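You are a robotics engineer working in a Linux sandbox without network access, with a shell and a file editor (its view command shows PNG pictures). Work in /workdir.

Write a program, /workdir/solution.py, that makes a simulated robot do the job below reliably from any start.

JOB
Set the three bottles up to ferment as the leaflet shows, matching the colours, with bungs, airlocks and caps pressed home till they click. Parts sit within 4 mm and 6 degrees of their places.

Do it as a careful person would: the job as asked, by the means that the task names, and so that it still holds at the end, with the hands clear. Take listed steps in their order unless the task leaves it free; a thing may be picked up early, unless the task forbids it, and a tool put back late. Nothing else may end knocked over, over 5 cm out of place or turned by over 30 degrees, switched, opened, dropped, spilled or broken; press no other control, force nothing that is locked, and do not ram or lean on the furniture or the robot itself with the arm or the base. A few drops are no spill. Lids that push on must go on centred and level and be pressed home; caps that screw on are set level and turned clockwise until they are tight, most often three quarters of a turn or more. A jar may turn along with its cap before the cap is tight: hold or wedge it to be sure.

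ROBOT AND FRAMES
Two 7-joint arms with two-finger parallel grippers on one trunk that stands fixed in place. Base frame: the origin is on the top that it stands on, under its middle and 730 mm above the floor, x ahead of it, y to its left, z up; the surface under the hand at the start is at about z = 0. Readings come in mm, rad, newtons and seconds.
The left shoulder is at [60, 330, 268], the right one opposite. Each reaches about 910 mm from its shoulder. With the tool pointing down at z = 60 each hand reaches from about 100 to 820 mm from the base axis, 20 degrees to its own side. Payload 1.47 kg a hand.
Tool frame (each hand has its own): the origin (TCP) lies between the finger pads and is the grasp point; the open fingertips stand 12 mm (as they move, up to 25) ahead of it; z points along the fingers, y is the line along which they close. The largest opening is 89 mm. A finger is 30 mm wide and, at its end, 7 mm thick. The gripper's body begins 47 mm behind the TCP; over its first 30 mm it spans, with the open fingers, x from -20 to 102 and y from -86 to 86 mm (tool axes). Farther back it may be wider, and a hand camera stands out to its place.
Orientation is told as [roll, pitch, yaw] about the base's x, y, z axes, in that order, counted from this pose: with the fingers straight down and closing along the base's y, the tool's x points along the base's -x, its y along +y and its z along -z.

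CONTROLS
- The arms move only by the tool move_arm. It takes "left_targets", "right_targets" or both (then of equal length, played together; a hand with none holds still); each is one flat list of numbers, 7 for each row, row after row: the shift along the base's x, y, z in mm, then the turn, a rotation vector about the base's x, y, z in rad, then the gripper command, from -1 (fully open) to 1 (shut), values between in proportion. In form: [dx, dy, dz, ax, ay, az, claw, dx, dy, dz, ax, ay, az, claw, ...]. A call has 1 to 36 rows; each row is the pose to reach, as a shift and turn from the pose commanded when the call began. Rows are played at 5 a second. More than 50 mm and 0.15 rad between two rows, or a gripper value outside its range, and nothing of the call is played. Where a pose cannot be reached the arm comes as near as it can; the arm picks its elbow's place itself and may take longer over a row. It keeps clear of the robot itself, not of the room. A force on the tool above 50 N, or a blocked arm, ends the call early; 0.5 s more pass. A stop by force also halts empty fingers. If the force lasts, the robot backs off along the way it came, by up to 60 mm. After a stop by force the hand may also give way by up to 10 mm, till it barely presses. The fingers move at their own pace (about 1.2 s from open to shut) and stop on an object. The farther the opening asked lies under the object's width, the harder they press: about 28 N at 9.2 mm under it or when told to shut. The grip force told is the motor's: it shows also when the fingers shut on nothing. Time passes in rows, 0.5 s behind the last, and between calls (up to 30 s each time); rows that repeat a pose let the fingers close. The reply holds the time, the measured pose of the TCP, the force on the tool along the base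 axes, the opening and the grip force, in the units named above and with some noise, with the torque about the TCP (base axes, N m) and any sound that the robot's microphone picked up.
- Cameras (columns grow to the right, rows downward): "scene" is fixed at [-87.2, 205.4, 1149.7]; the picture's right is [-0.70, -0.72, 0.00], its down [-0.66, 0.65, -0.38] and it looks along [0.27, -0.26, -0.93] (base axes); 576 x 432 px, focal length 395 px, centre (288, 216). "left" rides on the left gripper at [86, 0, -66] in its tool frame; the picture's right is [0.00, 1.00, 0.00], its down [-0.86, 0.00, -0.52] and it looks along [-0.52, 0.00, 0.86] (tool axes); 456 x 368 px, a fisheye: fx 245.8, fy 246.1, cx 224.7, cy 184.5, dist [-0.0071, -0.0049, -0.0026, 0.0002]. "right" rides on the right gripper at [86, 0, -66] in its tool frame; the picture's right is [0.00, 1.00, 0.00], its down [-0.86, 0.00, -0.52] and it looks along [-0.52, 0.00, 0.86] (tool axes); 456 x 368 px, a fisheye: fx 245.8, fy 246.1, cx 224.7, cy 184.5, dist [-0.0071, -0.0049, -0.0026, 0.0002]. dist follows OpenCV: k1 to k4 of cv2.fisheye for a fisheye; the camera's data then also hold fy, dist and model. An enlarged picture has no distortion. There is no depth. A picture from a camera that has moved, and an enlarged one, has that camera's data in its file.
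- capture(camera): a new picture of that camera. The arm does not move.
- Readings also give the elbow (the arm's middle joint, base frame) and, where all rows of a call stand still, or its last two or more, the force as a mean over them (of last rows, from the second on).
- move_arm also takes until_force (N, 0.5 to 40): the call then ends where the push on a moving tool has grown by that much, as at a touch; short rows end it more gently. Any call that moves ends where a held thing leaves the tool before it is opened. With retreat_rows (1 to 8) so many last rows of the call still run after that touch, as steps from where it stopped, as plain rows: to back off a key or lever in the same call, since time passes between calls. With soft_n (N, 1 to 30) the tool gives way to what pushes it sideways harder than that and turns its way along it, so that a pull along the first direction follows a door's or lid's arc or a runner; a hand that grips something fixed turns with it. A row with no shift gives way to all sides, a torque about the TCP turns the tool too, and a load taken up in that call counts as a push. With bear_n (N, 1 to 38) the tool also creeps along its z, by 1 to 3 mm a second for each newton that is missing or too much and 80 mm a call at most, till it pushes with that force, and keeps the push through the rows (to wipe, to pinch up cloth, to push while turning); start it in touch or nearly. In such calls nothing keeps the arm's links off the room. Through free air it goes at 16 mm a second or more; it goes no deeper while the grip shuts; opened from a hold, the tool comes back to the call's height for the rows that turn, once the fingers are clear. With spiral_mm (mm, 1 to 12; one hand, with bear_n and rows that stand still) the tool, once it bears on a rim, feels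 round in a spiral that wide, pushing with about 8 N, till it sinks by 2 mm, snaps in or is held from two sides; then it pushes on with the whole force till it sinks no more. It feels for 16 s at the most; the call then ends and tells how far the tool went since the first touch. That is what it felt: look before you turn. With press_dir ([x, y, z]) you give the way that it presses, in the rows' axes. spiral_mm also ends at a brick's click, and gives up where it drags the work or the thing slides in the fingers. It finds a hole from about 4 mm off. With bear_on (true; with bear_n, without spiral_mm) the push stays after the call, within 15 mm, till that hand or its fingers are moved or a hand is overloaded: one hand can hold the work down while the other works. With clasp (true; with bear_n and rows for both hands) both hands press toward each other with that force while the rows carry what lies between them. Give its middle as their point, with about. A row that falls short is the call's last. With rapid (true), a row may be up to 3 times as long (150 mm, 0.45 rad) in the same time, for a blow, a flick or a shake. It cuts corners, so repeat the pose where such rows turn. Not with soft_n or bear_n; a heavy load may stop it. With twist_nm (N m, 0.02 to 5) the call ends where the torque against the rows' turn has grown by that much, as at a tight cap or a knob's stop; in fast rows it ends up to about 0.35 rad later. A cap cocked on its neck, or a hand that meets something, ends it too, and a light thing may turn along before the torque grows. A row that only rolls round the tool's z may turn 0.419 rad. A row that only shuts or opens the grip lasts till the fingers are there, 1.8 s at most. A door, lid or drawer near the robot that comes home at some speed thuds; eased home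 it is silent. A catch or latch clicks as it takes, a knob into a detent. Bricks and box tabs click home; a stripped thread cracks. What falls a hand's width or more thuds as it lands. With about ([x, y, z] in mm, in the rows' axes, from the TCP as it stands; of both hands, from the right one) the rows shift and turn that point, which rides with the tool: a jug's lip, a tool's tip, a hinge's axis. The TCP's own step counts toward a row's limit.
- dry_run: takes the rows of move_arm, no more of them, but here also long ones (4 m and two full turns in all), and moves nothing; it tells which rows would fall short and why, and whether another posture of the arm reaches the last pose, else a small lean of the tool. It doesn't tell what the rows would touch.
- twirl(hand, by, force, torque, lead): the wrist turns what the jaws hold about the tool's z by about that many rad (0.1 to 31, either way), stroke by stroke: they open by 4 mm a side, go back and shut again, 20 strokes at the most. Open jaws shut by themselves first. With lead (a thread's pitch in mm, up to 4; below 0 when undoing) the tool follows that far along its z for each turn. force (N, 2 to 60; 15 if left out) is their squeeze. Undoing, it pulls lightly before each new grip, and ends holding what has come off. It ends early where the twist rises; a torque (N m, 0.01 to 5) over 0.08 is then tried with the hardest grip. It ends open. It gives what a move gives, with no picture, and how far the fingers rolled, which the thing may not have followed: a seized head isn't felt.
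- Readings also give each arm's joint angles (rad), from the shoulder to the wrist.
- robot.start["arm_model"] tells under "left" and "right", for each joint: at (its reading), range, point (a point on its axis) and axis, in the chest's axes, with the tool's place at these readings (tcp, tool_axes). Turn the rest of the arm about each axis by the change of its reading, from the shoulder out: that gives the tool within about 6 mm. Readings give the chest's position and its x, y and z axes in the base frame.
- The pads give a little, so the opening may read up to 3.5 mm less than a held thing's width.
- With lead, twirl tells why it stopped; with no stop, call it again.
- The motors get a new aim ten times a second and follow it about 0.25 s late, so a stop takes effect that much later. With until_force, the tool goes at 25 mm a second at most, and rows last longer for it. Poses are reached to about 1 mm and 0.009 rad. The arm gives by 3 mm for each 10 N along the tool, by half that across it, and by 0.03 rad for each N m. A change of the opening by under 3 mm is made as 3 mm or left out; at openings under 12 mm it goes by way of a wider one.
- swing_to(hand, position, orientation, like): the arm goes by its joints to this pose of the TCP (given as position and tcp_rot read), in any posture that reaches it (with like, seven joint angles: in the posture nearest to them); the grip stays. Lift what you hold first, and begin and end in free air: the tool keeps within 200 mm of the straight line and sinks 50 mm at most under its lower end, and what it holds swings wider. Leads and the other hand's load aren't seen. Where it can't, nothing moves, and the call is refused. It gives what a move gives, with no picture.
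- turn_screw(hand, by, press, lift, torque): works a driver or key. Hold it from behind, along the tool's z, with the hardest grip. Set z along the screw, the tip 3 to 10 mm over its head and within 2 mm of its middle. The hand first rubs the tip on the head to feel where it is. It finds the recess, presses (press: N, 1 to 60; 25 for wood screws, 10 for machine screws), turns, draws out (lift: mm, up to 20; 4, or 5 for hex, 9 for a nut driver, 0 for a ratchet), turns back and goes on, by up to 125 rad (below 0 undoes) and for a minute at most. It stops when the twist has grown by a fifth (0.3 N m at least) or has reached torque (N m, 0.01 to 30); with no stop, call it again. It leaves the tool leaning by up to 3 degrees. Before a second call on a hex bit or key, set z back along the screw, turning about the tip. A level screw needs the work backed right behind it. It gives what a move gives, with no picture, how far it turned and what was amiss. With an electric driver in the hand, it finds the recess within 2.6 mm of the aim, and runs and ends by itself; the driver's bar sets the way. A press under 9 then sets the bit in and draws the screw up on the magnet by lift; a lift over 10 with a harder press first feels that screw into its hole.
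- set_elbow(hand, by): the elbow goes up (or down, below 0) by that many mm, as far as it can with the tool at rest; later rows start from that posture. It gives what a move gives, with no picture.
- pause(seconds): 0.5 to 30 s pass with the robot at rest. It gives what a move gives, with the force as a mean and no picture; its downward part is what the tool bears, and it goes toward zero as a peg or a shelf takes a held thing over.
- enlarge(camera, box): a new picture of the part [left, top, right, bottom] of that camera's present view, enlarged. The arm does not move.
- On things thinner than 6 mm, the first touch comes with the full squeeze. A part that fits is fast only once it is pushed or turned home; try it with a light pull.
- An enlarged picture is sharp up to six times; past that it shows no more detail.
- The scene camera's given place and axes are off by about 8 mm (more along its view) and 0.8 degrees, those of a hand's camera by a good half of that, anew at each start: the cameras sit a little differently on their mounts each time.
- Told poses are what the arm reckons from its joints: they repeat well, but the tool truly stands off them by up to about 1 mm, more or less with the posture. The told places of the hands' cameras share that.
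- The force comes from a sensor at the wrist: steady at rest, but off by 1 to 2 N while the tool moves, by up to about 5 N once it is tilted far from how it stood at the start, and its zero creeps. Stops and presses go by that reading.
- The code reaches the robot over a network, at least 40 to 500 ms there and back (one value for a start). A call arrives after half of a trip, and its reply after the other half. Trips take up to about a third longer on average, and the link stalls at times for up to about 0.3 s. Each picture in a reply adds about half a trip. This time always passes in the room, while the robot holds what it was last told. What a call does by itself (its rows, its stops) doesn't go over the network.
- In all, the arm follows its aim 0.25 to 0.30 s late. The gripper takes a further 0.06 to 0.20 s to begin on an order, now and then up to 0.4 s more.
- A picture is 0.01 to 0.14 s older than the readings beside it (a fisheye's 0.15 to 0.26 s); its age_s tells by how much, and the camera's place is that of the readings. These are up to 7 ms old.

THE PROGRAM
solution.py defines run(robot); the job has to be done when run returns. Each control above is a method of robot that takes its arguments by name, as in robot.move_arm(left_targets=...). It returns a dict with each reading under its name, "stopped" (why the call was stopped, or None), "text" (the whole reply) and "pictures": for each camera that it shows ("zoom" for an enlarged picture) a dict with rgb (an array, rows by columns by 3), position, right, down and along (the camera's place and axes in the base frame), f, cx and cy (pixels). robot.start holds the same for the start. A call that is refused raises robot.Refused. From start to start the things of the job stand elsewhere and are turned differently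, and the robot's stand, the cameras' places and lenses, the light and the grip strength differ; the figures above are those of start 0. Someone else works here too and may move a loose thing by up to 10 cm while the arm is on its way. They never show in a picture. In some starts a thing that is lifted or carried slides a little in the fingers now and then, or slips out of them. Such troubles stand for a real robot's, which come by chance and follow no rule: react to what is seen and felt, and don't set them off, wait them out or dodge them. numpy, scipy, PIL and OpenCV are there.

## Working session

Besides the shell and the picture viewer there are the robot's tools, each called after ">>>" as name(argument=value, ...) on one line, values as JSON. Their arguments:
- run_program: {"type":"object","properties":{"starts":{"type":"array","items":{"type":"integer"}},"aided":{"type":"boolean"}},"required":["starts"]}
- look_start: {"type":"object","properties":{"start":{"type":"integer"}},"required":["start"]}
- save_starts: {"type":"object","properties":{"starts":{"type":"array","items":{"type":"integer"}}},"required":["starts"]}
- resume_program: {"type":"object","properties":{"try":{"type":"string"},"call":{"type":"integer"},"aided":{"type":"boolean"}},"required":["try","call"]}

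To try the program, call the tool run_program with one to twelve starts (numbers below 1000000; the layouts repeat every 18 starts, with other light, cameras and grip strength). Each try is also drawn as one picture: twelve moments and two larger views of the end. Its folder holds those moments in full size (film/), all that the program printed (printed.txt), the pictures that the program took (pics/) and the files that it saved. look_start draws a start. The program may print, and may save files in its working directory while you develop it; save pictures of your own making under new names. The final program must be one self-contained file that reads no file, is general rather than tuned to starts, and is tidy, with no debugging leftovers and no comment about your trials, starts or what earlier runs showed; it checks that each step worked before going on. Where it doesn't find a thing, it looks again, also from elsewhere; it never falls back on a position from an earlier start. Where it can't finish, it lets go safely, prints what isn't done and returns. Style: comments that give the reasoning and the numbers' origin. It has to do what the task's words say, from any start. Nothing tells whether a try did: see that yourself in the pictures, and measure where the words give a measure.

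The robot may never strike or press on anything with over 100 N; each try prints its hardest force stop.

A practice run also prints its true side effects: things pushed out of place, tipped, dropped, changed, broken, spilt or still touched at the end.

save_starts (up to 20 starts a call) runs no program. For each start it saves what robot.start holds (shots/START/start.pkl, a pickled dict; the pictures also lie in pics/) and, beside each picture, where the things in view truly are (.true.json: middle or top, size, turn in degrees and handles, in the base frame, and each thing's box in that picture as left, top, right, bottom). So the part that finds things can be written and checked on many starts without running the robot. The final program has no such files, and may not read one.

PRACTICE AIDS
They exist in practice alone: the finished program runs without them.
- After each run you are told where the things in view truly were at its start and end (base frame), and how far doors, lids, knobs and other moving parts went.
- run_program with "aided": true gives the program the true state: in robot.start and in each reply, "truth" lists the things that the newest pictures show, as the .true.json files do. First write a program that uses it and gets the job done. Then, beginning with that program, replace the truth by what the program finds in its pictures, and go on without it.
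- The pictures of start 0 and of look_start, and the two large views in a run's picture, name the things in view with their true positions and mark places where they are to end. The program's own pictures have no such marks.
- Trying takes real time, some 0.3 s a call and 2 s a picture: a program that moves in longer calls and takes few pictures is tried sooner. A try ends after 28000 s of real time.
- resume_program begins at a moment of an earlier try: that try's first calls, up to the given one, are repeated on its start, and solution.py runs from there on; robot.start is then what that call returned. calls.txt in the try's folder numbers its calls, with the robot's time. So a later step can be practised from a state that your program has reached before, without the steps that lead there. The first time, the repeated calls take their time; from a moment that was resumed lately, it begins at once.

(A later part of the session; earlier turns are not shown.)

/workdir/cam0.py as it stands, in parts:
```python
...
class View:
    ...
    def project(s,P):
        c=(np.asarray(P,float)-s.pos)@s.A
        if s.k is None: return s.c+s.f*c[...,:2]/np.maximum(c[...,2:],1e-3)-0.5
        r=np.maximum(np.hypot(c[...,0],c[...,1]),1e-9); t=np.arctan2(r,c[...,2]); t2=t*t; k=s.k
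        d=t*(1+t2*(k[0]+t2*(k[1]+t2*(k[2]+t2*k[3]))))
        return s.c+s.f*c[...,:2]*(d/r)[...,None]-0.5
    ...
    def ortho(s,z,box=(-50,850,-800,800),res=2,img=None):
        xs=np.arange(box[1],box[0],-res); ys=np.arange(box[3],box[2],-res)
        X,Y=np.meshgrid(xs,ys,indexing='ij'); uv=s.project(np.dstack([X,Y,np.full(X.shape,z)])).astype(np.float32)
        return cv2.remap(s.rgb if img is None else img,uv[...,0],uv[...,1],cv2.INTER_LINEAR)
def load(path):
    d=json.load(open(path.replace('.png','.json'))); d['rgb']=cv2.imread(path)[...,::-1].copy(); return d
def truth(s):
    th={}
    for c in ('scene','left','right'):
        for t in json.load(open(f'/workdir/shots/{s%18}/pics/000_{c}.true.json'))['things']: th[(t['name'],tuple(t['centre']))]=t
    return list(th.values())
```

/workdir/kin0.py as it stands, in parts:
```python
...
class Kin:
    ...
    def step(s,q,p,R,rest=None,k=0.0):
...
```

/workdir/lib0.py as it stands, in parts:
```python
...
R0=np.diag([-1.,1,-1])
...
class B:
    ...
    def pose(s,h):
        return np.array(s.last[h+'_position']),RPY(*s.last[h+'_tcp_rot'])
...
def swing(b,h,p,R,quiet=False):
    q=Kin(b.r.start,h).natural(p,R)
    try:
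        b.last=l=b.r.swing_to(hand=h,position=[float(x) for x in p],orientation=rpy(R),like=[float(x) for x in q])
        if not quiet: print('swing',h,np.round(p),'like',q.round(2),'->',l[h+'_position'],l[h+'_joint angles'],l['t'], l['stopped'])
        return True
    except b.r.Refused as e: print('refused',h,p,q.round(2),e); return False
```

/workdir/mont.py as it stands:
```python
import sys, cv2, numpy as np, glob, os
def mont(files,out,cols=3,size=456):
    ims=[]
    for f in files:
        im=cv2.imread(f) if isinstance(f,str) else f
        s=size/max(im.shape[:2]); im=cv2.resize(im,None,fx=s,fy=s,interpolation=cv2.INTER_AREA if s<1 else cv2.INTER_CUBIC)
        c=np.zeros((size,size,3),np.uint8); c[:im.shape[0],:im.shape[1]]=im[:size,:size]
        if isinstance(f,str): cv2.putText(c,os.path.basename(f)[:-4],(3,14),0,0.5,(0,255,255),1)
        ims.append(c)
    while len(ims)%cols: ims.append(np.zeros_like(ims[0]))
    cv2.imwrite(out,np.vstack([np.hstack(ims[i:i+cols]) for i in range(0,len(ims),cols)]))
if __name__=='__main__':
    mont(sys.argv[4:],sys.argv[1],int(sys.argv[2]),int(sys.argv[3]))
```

>>> run_program(starts=[0])

```text
start 0: the program ran to its end; ended at 62 s after 56 calls; force stops 0; side effects: none; picture: runs/007_start0/film.png
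truly, at the start (base frame, mm): plum wine bottle middle [511.0, 117.0, 75.0], turned 16.0 degrees; airlock float middle [276.0, -287.0, 24.0], turned 114.0 degrees; cider bottle middle [562.0, 345.0, 75.0], turned 63.0 degrees; airlock float middle [132.0, 186.0, 24.0], turned -118.0 degrees; gooseberry wine bottle middle [220.0, 167.0, 75.0], turned -90.0 degrees; airlock float middle [429.0, -25.0, 24.0], turned 80.0 degrees; thermometer middle [362.0, -478.0, 84.0], turned -88.0 degrees; purple bung middle [294.0, 287.0, 15.0], turned -39.0 degrees; airlock middle [245.0, -476.0, 16.0], turned -13.0 degrees; dust cap middle [186.0, -169.0, 8.0], turned 47.0 degrees; yellow bung middle [201.0, 75.0, 15.0], turned 17.0 degrees; airlock middle [302.0, -110.0, 34.0], turned 88.0 degrees; dust cap middle [69.0, -62.0, 8.0], turned 95.0 degrees; green bung middle [467.0, 31.0, 15.0], turned -120.0 degrees; airlock middle [381.0, -204.0, 34.0], turned -78.0 degrees; dust cap middle [85.0, -237.0, 8.0], turned -38.0 degrees
truly, at the end (base frame, mm): plum wine bottle middle [511.0, 117.0, 75.0], turned 16.0 degrees; airlock float middle [276.0, -287.0, 24.0], turned 114.0 degrees; cider bottle middle [562.0, 345.0, 75.0], turned 63.0 degrees; airlock float middle [132.0, 186.0, 24.0], turned -118.0 degrees; gooseberry wine bottle middle [220.0, 167.0, 75.0], turned -90.0 degrees; airlock float middle [429.0, -25.0, 24.0], turned 80.0 degrees; thermometer middle [362.0, -478.0, 84.0], turned -88.0 degrees; purple bung middle [294.0, 287.0, 15.0], turned -39.0 degrees; airlock middle [245.0, -476.0, 16.0], turned -13.0 degrees; dust cap middle [186.0, -169.0, 8.0], turned 47.0 degrees; yellow bung middle [201.0, 75.0, 15.0], turned 17.0 degrees; airlock middle [302.0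, -110.0, 34.0], turned 88.0 degrees; dust cap middle [69.0, -62.0, 8.0], turned 95.0 degrees; green bung middle [467.0, 31.0, 15.0], turned -120.0 degrees; airlock middle [381.0, -204.0, 34.0], turned -78.0 degrees; dust cap middle [85.0, -237.0, 8.0], turned -38.0 degrees
 [-61.8  66.3  63.3] [-0.3  0.9 -0.2] [3. 1. 5.] | [ 0.   0.5 -0.1] [3. 1. 2.]
 [0. 0. 0.] [ 0.   0.6 -0.1] [3. 1. 2.] | [ 0.   0.6 -0.1] [3. 1. 2.]
 [0. 0. 0.] [ 0.   0.6 -0.1] [3. 1. 2.] | [ 0.   0.6 -0.1] [3. 1. 2.]
 [  0.   0. -50.] [-0.3  0.3  0.2] [1. 2. 2.] | [-0.2  0.5  0.3] [1. 2. 2.]
 [  0.   0. -20.] [-0.2  0.3  0. ] [1. 2. 2.] | [-0.2  0.4  0.2] [1. 2. 2.]
 [ 0.  0. 20.] [-0.1 -0.1  0.1] [1. 2. 2.] | [-0.1 -0.1  0.1] [1. 2. 2.]
 [-50. 200.   0.] [-0.7  0.  -0.1] [-1.  3.  2.] | [-0.4 -0.5  0. ] [1. 2. 2.]
 [  50. -200.    0.] [-0.2  0.9 -0.1] [1. 2. 2.] | [-0.3  0.8 -0.1] [1. 2. 2.]
 [   0. -100.    0.] [-0.2  0.8  0.4] [3. 1. 2.] | [-0.2  1.3  0.4] [1. 2. 2.]
 [  0. 100.   0.] [-0.1 -0.2  0.1] [1. 2. 2.] | [-0.1 -0.1  0.1] [1. 2. 2.]
 [0.3 0.  0. ] [-0.4 -0.1  0.1] [1. 2. 2.] | [-0.4 -0.1  0.1] [1. 2. 2.]
 [0.3 0.  0. ] [-0.7 -0.1  0.1] [1. 2. 2.] | [-0.7 -0.1  0.1] [1. 2. 2.]
 [0.3 0.  0. ] [ 0.6 -0.5  0.2] [1. 2. 2.] | [ 0.5 -0.6  0.2] [1. 2. 2.]
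 [0.3 0.  0. ] [ 0.2 -0.6  0.2] [1. 2. 2.] | [ 0.2 -0.6  0.2] [1. 2. 2.]
 [-0.3  0.   0. ] [ 0.5 -0.6  0.2] [1. 2. 2.] | [ 0.5 -0.6  0.2] [1. 2. 2.]
 [-0.3  0.   0. ] [ 0.8 -0.6  0.2] [1. 2. 2.] | [ 0.8 -0.6  0.2] [1. 2. 2.]
 [-0.3  0.   0. ] [-0.5 -0.4  0.3] [1. 2. 2.] | [-0.4 -0.3  0.3] [1. 2. 2.]
 [-0.3  0.   0. ] [-0.1 -0.3  0.3] [1. 2. 2.] | [-0.1 -0.3  0.3] [1. 2. 2.]
 [1. 0. 0.] [ 0.6 -0.4  0.2] [1. 2. 2.] | [ 0.5 -0.4  0.2] [1. 2. 2.]
 [1. 0. 0.] [-0.5 -0.4  0.2] [1. 2. 2.] | [-0.5 -0.4  0.2] [1. 2. 2.]
 [-1.  0.  0.] [ 0.5 -0.4  0.2] [1. 2. 2.] | [ 0.5 -0.4  0.2] [1. 2. 2.]
 [-1.  0.  0.] [ 0.2 -0.5 -0.2] [1. 2. 2.] | [ 0.3 -0.4 -0.2] [1. 2. 2.]
 [0. 0. 0.] [ 0.3 -0.4 -0.2] [-1. -1.  2.] | [ 0.3 -0.4 -0.2] [-1. -1.  2.]
 [0. 0. 0.] [ 0.3 -0.4 -0.2] [-2. -3.  2.] | [ 0.3 -0.4 -0.2] [-2. -3.  2.]
 [0. 0. 0.] [ 0.4 -0.5 -0.1] [3. 1. 2.] | [ 0.4 -0.4 -0.2] [3. 1. 2.]
 [0. 0. 0.] [ 0.4 -0.4 -0.2] [4. 3. 2.] | [ 0.4 -0.4 -0.2] [4. 3. 2.]
 [0. 0. 0.] [ 0.3 -0.3 -0.3] [-1. -1.  2.] | [ 0.3 -0.4 -0.2] [-1. -1.  2.]
 [0. 0. 0.] [ 0.3 -0.4 -0.2] [1. 2. 2.] | [ 0.3 -0.4 -0.2] [1. 2. 2.]
```

```bash
cd /workdir
cat > col0.py <<'EOF'
from lib0 import *
from cam0 import *
def Rz(a): return Rot.from_rotvec([0,0,a]).as_matrix()
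class Arm:
    def __init__(s,b,h):
        s.b=b; s.h=h; s.r=b.r; s.k=Kin(b.r.start,h); s.p,s.R=b.pose(h); s.claw=-1; s.sh=s.k.pt[0]
    @property
    def q(s): return np.array(s.b.last[s.h+'_joint angles'])
    def path(s,p,R,turn):
        a=s.p-s.sh; c=np.array(p)-s.sh
        ca=np.array([np.hypot(*a[:2]),np.arctan2(a[1],a[0]),a[2]]); cb=np.array([np.hypot(*c[:2]),np.arctan2(c[1],c[0]),c[2]])
        x,y,z,w=Rot.from_matrix(R@s.R.T).as_quat(); tw=(2*np.arctan2(z,w)+np.pi)%(2*np.pi)-np.pi
        sw=Rot.from_matrix(Rz(-tw)@R@s.R.T).as_rotvec()
        if turn: tw-=2*np.pi*np.sign(tw)
        L=np.linalg.norm([cb[0]-ca[0],cb[2]-ca[2],(cb[1]-ca[1])*max(ca[0],cb[0])])
        n=max(1,int(np.ceil(max(L/45,np.hypot(tw,np.linalg.norm(sw))/0.14)))); out=[]
        for t in np.arange(1,n+1)/n:
            c=ca+(cb-ca)*t; out.append((s.sh+[c[0]*np.cos(c[1]),c[0]*np.sin(c[1]),c[2]],Rz(tw*t)@Rot.from_rotvec(sw*t).as_matrix()@s.R))
        return out
    def sim(s,path):
        q=s.q[None]; worst=-9
        for p,R in path:
            for _ in range(3): q,e=s.k.step(q,p,R)
            worst=max(worst,(q[0]-s.k.lim[:,1]).max(),(s.k.lim[:,0]-q[0]).max(),e[0]-0.05)
        return worst
    def play(s,path):
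        while path:
            part,path=path[:20],path[20:]; rows=[]
            for p,R in part: rows+=list(p-s.p)+list(Rot.from_matrix(R@s.R.T).as_rotvec())+[s.claw]
            s.b.last=l=s.r.move_arm(**{s.h+'_targets':[float(x) for x in rows]}); s.p,s.R=part[-1]
            pm,Rm=s.b.pose(s.h)
            if l['stopped'] or np.linalg.norm(pm-s.p)>3: print('  short',s.h,s.p.round(),pm,l['stopped']); s.p,s.R=pm,Rm
    def go(s,p,R):
        c=[s.path(p,R,t) for t in (0,1)]; w=[s.sim(x) for x in c]
        i=0 if w[0]<0 else int(np.argmin(w))
        if w[i]>0.1: print('  no way',np.round(p),w); return False
        s.play(c[i])
        if abs(s.q[2])>0.5:
            if swing(s.b,s.h,s.p,s.R,True): s.p,s.R=s.b.pose(s.h)
        return True
    def polar(s,az,r,z,tilt=0,rel=np.pi):
        az=np.radians(az); return s.sh*[1,1,0]+[r*np.cos(az),r*np.sin(az),z],Rz(az)@Rot.from_rotvec([0,-np.radians(tilt),0]).as_matrix()@Rz(rel)@R0
    def cap(s): return s.r.capture(camera=s.h)['pictures'][s.h]
    def zoom(s,v,pts):
        uv=v.project(pts); lo=np.clip(uv.min(0),0,[455,367]); hi=np.clip(uv.max(0),1,[456,368])
        return s.r.enlarge(camera=s.h,box=[int(lo[0]),int(lo[1]),int(hi[0])+(hi[0]<456),int(hi[1])+(hi[1]<368)])['pictures']['zoom']
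def grey(v):
    X,Y=np.meshgrid(np.arange(150,620,10),np.arange(-450,600,10)); P=np.c_[X.ravel(),Y.ravel(),0*X.ravel()]
    uv=np.round(v.project(P)).astype(int); h,w=v.rgb.shape[:2]
    ok=(uv[:,0]>20)&(uv[:,0]<w-20)&(uv[:,1]>0)&(uv[:,1]<(h if v.k is None else 220))&((P-v.pos)@v.A[:,2]>0)
    return np.median(v.rgb[uv[ok,1],uv[ok,0]],0)
def find_tray(views):
    box=(200,520,-260,460); out=[]
    for lo,hi,sm in ((265,310,.35),(38,58,.55),(100,140,.3)):
        acc=0
        for v in views:
            hsv=cv2.cvtColor((v.rgb/grey(v)*0.43).astype(np.float32),cv2.COLOR_RGB2HSV)
            m=((hsv[...,0]>lo)&(hsv[...,0]<hi)&(hsv[...,1]>sm)).astype(np.float32)
            acc=acc+v.ortho(40,box,2,m)
        K=np.zeros((49,49),np.float32); cv2.circle(K,(24,24),18,1,3); K/=K.sum()
        out.append(cv2.filter2D(acc,-1,K))
    S=np.roll(out[0],52,1)+out[1]+np.roll(out[2],-52,1); i,j=np.unravel_index(S.argmax(),S.shape)
    return np.array([box[1]-2*i,box[3]-2*j,0.])
EOF
cat > solution.py <<'EOF'
import sys; sys.path.insert(0,'/workdir')
from col0 import *
def run(robot):
    b=B(robot); A={h:Arm(b,h) for h in ('left','right')}; D={'survey':[],'cal':[],'obj':[],'start':{k:v for k,v in robot.start.items()}}
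    L,R=A['left'],A['right']
    def rec(key,a,pic,**k): D[key].append(dict(hand=a.h,pic=pic,pose=b.pose(a.h),q=a.q,**k))
    for a in (L,R): a.go([*a.p[:2],370],a.R)
    R.go(*R.polar(0,280,380,0,np.pi*0.5))
    for az,t,r in ((-60,31,330),(-20,31,330),(20,31,330),(60,31,330),(40,0,330),(-5,0,330),(-50,0,330)):
        L.go(*L.polar(az,r,370,t)); rec('survey',L,L.cap())
    T=find_tray([View(d['pic']) for d in D['survey']]); D['tray']=T; print('tray',T)
    s=[i for i in range(18) if np.linalg.norm(np.array(pickle.load(open(f'/workdir/shots/{i}/start.pkl','rb'))['right_position'])-robot.start['right_position'])<3]
    th=truth(s[0]) if s else []; D['layout']=s; print(s)
    rng=np.random.default_rng(int(T[0]*7+T[1]+1000))
    def cal(a):
        az=np.arctan2(*(T-a.sh)[[1,0]])
        for rel,z,tilt in ((0.9,200,0),(2.3,290,0),(3.9,200,0),(5.3,290,0),(4.4,220,0.4)):
            Rt=Rz(az+rel)@Rot.from_rotvec([0,-tilt,0]).as_matrix()@R0
            a.go(T+[0,0,40]-Rt[:,2]*(z-40),Rt); pic=a.cap(); v=View(pic); rec('cal',a,pic,kind='full')
            for dy in (-70,70):
                rec('cal',a,a.zoom(v,[T+[x,dy+y,40] for x in (-60,60) for y in (-85,85)]),kind='zoom')
        a.go([*a.p[:2],340],a.R)
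    def objs(a):
        for t in sorted(th,key=lambda t:t['centre'][1]):
            c=np.array(t['centre']); dl,dr=np.linalg.norm(c[:2]-L.sh[:2]),np.linalg.norm(c[:2]-R.sh[:2])
            use=L if dl<dr else R
            if min(dl,dr)<200 and max(dl,dr)<600: use=R if use is L else L
            if use is not a: continue
            az=np.arctan2(*(c-a.sh)[[1,0]]); r=np.linalg.norm(c[:2]-a.sh[:2])
            z=250 if t['foot_top_z'][1]>100 else 195
            r2=max(r,230); p=a.sh*[1,1,0]+[r2*np.cos(az),r2*np.sin(az),z]; p[0]=min(p[0],T[0]+(110 if p[1]<T[1]+60 else 230))
            for rel in (rng.uniform(1,2.2),rng.uniform(3.2,5)):
                if not a.go(p,Rz(az+rel)@R0): continue
                pic=a.cap(); v=View(pic); m=np.array(t['size'])/2+14
                if t['tilt']: m[:]=52; m[2]=20
                rec('obj',a,pic,truth=t,kind='full')
                try: rec('obj',a,a.zoom(v,[c+m*[x,y,z] for x in (-1,1) for y in (-1,1) for z in (-1,1)]),truth=t,kind='zoom')
                except robot.Refused as e: print(e)
        a.go([*a.p[:2],370],a.R)
    cal(L); objs(L); L.go(*L.polar(10,280,380,0))
    for az,t,r in ((0,31,330),(30,31,330),(62,31,330),(50,0,330),(15,0,330),(-15,0,330)):
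        R.go(*R.polar(az,r,370,t)); rec('survey',R,R.cap())
    R.go(*R.polar(30,330,370)); cal(R); objs(R)
    pickle.dump(D,open('data.pkl','wb'))
EOF
```

```text
(no output)
```

>>> run_program(starts=[10])

```text
start 10: the program crashed; ended at 72 s after 51 calls; force stops 0; side effects: none; picture: runs/008_start10/film.png
truly, at the start (base frame, mm): plum wine bottle middle [484.0, 314.0, 75.0], turned 108.0 degrees; airlock float middle [476.0, -23.0, 24.0], turned 20.0 degrees; cider bottle middle [289.0, 403.0, 75.0], turned 167.0 degrees; airlock float middle [266.0, 206.0, 24.0], turned -145.0 degrees; gooseberry wine bottle middle [616.0, 310.0, 75.0], turned -109.0 degrees; airlock float middle [227.0, 295.0, 24.0], turned -18.0 degrees; thermometer middle [319.0, -222.0, 84.0], turned -91.0 degrees; purple bung middle [220.0, 508.0, 15.0], turned -129.0 degrees; airlock middle [237.0, 129.0, 16.0], turned 37.0 degrees; dust cap middle [177.0, -248.0, 8.0], turned -118.0 degrees; yellow bung middle [173.0, 248.0, 15.0], turned 67.0 degrees; airlock middle [300.0, 58.0, 16.0], turned 145.0 degrees; dust cap middle [491.0, 136.0, 8.0], turned -26.0 degrees; green bung middle [344.0, 531.0, 15.0], turned -135.0 degrees; airlock middle [325.0, -277.0, 16.0], turned -137.0 degrees; dust cap middle [206.0, 8.0, 8.0], turned 7.0 degrees
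truly, at the end (base frame, mm): plum wine bottle middle [484.0, 314.0, 75.0], turned 108.0 degrees; airlock float middle [476.0, -23.0, 24.0], turned 20.0 degrees; cider bottle middle [289.0, 403.0, 75.0], turned 167.0 degrees; airlock float middle [266.0, 206.0, 24.0], turned -145.0 degrees; gooseberry wine bottle middle [616.0, 310.0, 75.0], turned -109.0 degrees; airlock float middle [227.0, 295.0, 24.0], turned -18.0 degrees; thermometer middle [319.0, -222.0, 84.0], turned -91.0 degrees; purple bung middle [220.0, 508.0, 15.0], turned -129.0 degrees; airlock middle [237.0, 129.0, 16.0], turned 37.0 degrees; dust cap middle [177.0, -248.0, 8.0], turned -118.0 degrees; yellow bung middle [173.0, 248.0, 15.0], turned 67.0 degrees; airlock middle [300.0, 58.0, 16.0], turned 145.0 degrees; dust cap middle [491.0, 136.0, 8.0], turned -26.0 degrees; green bung middle [344.0, 531.0, 15.0], turned -135.0 degrees; airlock middle [325.0, -277.0, 16.0], turned -137.0 degrees; dust cap middle [206.0, 8.0, 8.0], turned 7.0 degrees
tray [386. 206.   0.]
[10]
  short left [ 177. -248.  195.] [ 234.7 -212.4  208.5] None
  short left [ 185. -244.  197.] [ 234.9 -212.1  208.5] None
Traceback (most recent call last):
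  File "solution.py", line 40, in run
    cal(L); objs(L); L.go(*L.polar(10,280,380,0))
            ~~~~^^^
  File "solution.py", line 33, in objs
    if not a.go(p,Rz(az+rel)@R0): continue
           ~~~~^^^^^^^^^^^^^^^^^
  File "/workdir/col0.py", line 37, in go
    s.play(c[i])
    ~~~~~~^^^^^^
  File "/workdir/col0.py", line 30, in play
    s.b.last=l=s.r.move_arm(**{s.h+'_targets':[float(x) for x in rows]}); s.p,s.R=part[-1]
               ~~~~~~~~~~~~^^^^^^^^^^^^^^^^^^^^^^^^^^^^^^^^^^^^^^^^^^^^^
Refused: row 1 steps farther than a row can; nothing moved
```

```bash
cd /workdir; python3 - <<'EOF'
s=open('col0.py').read()
s=s.replace("s.p,s.R=pm,Rm\n","s.p,s.R=pm,Rm; return\n")
open('col0.py','w').write(s)
s=open('solution.py').read()
s=s.replace("            if min(dl,dr)<200 and max(dl,dr)<600: use=R if use is L else L\n","")
open('solution.py','w').write(s)
EOF
time true
```

```text
real	0m0.000s
user	0m0.000s
sys	0m0.000s
```

>>> run_program(starts=[10,0])

```text
start 10: the program ran to its end; ended at 271 s after 193 calls; force stops 0; side effects: none; picture: runs/009_start10/film.png
truly, at the start (base frame, mm): plum wine bottle middle [484.0, 314.0, 75.0], turned 108.0 degrees; airlock float middle [476.0, -23.0, 24.0], turned 20.0 degrees; cider bottle middle [289.0, 403.0, 75.0], turned 167.0 degrees; airlock float middle [266.0, 206.0, 24.0], turned -145.0 degrees; gooseberry wine bottle middle [616.0, 310.0, 75.0], turned -109.0 degrees; airlock float middle [227.0, 295.0, 24.0], turned -18.0 degrees; thermometer middle [319.0, -222.0, 84.0], turned -91.0 degrees; purple bung middle [220.0, 508.0, 15.0], turned -129.0 degrees; airlock middle [237.0, 129.0, 16.0], turned 37.0 degrees; dust cap middle [177.0, -248.0, 8.0], turned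 -118.0 degrees; yellow bung middle [173.0, 248.0, 15.0], turned 67.0 degrees; airlock middle [300.0, 58.0, 16.0], turned 145.0 degrees; dust cap middle [491.0, 136.0, 8.0], turned -26.0 degrees; green bung middle [344.0, 531.0, 15.0], turned -135.0 degrees; airlock middle [325.0, -277.0, 16.0], turned -137.0 degrees; dust cap middle [206.0, 8.0, 8.0], turned 7.0 degrees
truly, at the end (base frame, mm): plum wine bottle middle [484.0, 314.0, 75.0], turned 108.0 degrees; airlock float middle [476.0, -23.0, 24.0], turned 20.0 degrees; cider bottle middle [289.0, 403.0, 75.0], turned 167.0 degrees; airlock float middle [266.0, 206.0, 24.0], turned -145.0 degrees; gooseberry wine bottle middle [616.0, 310.0, 75.0], turned -109.0 degrees; airlock float middle [227.0, 295.0, 24.0], turned -18.0 degrees; thermometer middle [319.0, -222.0, 84.0], turned -91.0 degrees; purple bung middle [220.0, 508.0, 15.0], turned -129.0 degrees; airlock middle [237.0, 129.0, 16.0], turned 37.0 degrees; dust cap middle [177.0, -248.0, 8.0], turned -118.0 degrees; yellow bung middle [173.0, 248.0, 15.0], turned 67.0 degrees; airlock middle [300.0, 58.0, 16.0], turned 145.0 degrees; dust cap middle [491.0, 136.0, 8.0], turned -26.0 degrees; green bung middle [344.0, 531.0, 15.0], turned -135.0 degrees; airlock middle [325.0, -277.0, 16.0], turned -137.0 degrees; dust cap middle [206.0, 8.0, 8.0], turned 7.0 degrees
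tray [386. 206.   0.]
[10]
  short right [340. 259. 206.] [346.5 251.8 217. ] None
  short right [346. 252. 340.] [346.6 251.8 227.5] None
  short right [ 373. -216.  200.] [346.6 251.8 228.6] None
  short right [ 325. -277.  195.] [346.6 251.8 228.6] None
  short right [ 261. -182.  197.] [346.4 250.4 228.5] None

start 0: the program ran to its end; ended at 246 s after 188 calls; force stops 0; side effects: none; picture: runs/009_start0/film.png
truly, at the start (base frame, mm): plum wine bottle middle [511.0, 117.0, 75.0], turned 16.0 degrees; airlock float middle [276.0, -287.0, 24.0], turned 114.0 degrees; cider bottle middle [562.0, 345.0, 75.0], turned 63.0 degrees; airlock float middle [132.0, 186.0, 24.0], turned -118.0 degrees; gooseberry wine bottle middle [220.0, 167.0, 75.0], turned -90.0 degrees; airlock float middle [429.0, -25.0, 24.0], turned 80.0 degrees; thermometer middle [362.0, -478.0, 84.0], turned -88.0 degrees; purple bung middle [294.0, 287.0, 15.0], turned -39.0 degrees; airlock middle [245.0, -476.0, 16.0], turned -13.0 degrees; dust cap middle [186.0, -169.0, 8.0], turned 47.0 degrees; yellow bung middle [201.0, 75.0, 15.0], turned 17.0 degrees; airlock middle [302.0, -110.0, 34.0], turned 88.0 degrees; dust cap middle [69.0, -62.0, 8.0], turned 95.0 degrees; green bung middle [467.0, 31.0, 15.0], turned -120.0 degrees; airlock middle [381.0, -204.0, 34.0], turned -78.0 degrees; dust cap middle [85.0, -237.0, 8.0], turned -38.0 degrees
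truly, at the end (base frame, mm): plum wine bottle middle [511.0, 117.0, 75.0], turned 16.0 degrees; airlock float middle [276.0, -287.0, 24.0], turned 114.0 degrees; cider bottle middle [562.0, 345.0, 75.0], turned 63.0 degrees; airlock float middle [132.0, 186.0, 24.0], turned -118.0 degrees; gooseberry wine bottle middle [220.0, 167.0, 75.0], turned -90.0 degrees; airlock float middle [429.0, -25.0, 24.0], turned 80.0 degrees; thermometer middle [362.0, -478.0, 84.0], turned -88.0 degrees; purple bung middle [294.0, 287.0, 15.0], turned -39.0 degrees; airlock middle [245.0, -476.0, 16.0], turned -13.0 degrees; dust cap middle [186.0, -169.0, 8.0], turned 47.0 degrees; yellow bung middle [201.0, 75.0, 15.0], turned 17.0 degrees; airlock middle [302.0, -110.0, 34.0], turned 88.0 degrees; dust cap middle [69.0, -62.0, 8.0], turned 95.0 degrees; green bung middle [467.0, 31.0, 15.0], turned -120.0 degrees; airlock middle [381.0, -204.0, 34.0], turned -78.0 degrees; dust cap middle [85.0, -237.0, 8.0], turned -38.0 degrees
tray [340. -46.   0.]
[0]
```

```bash
cd /workdir; ls runs | tail -2; cat > /tmp/s.py <<'EOF'
import sys; sys.path.insert(0,'/workdir')
from mont import mont
import pickle
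D=pickle.load(open(sys.argv[1]+'/data.pkl','rb'))
mont([d['pic']['rgb'][...,::-1] for d in D['survey']][:12],'v/a.png',4,456)
EOF
python3 /tmp/s.py runs/009_start10
```

```text
009_start0
009_start10
```

View /workdir/v/a.png

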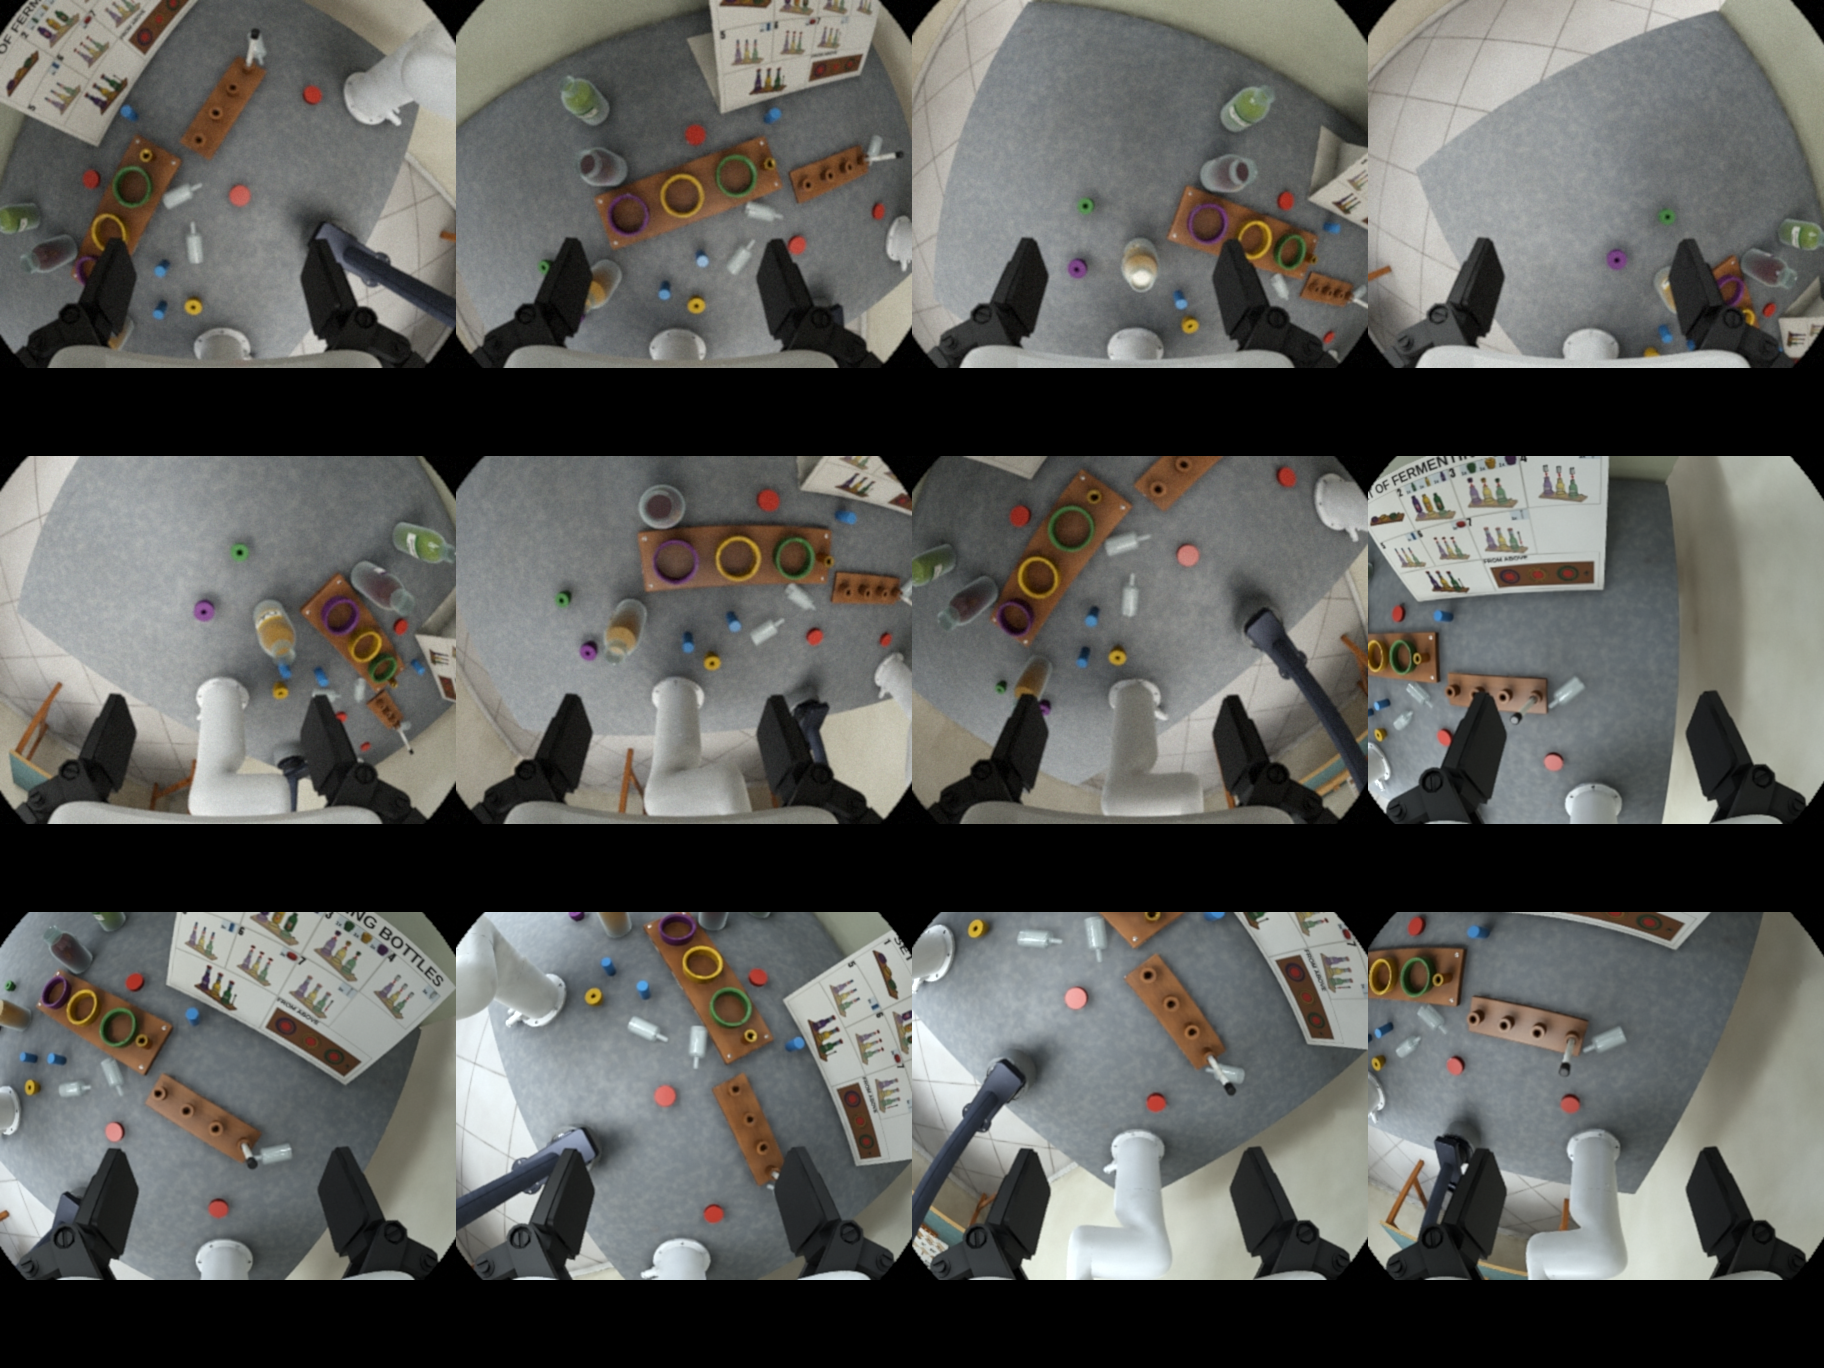

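```bash
cd /workdir
cat > /tmp/s.py <<'EOF'
import sys; sys.path.insert(0,'/workdir')
from mont import mont
import pickle
D=pickle.load(open('runs/009_start0/data.pkl','rb'))
c=[d for d in D['cal'] if d['kind']=='zoom']; o=[d for d in D['obj'] if d['kind']=='zoom']
sel=[c[0],c[4],c[13]]
for n in ('plum wine bottle','cider bottle','gooseberry wine bottle','thermometer','purple bung','dust cap'):
    l=[d for d in o if d['truth']['name']==n]; sel+=l[:2] if n in('cider bottle','gooseberry wine bottle','purple bung') else l[:1]
mont([d['pic']['rgb'][...,::-1] for d in sel][:12],'v/a.png',4,456)
print([round(d['pic']['f']) for d in sel])
EOF
python3 /tmp/s.py
```

```text
[540, 523, 737, 670, 682, 663, 599, 657, 885, 1285, 1126, 1227]
```

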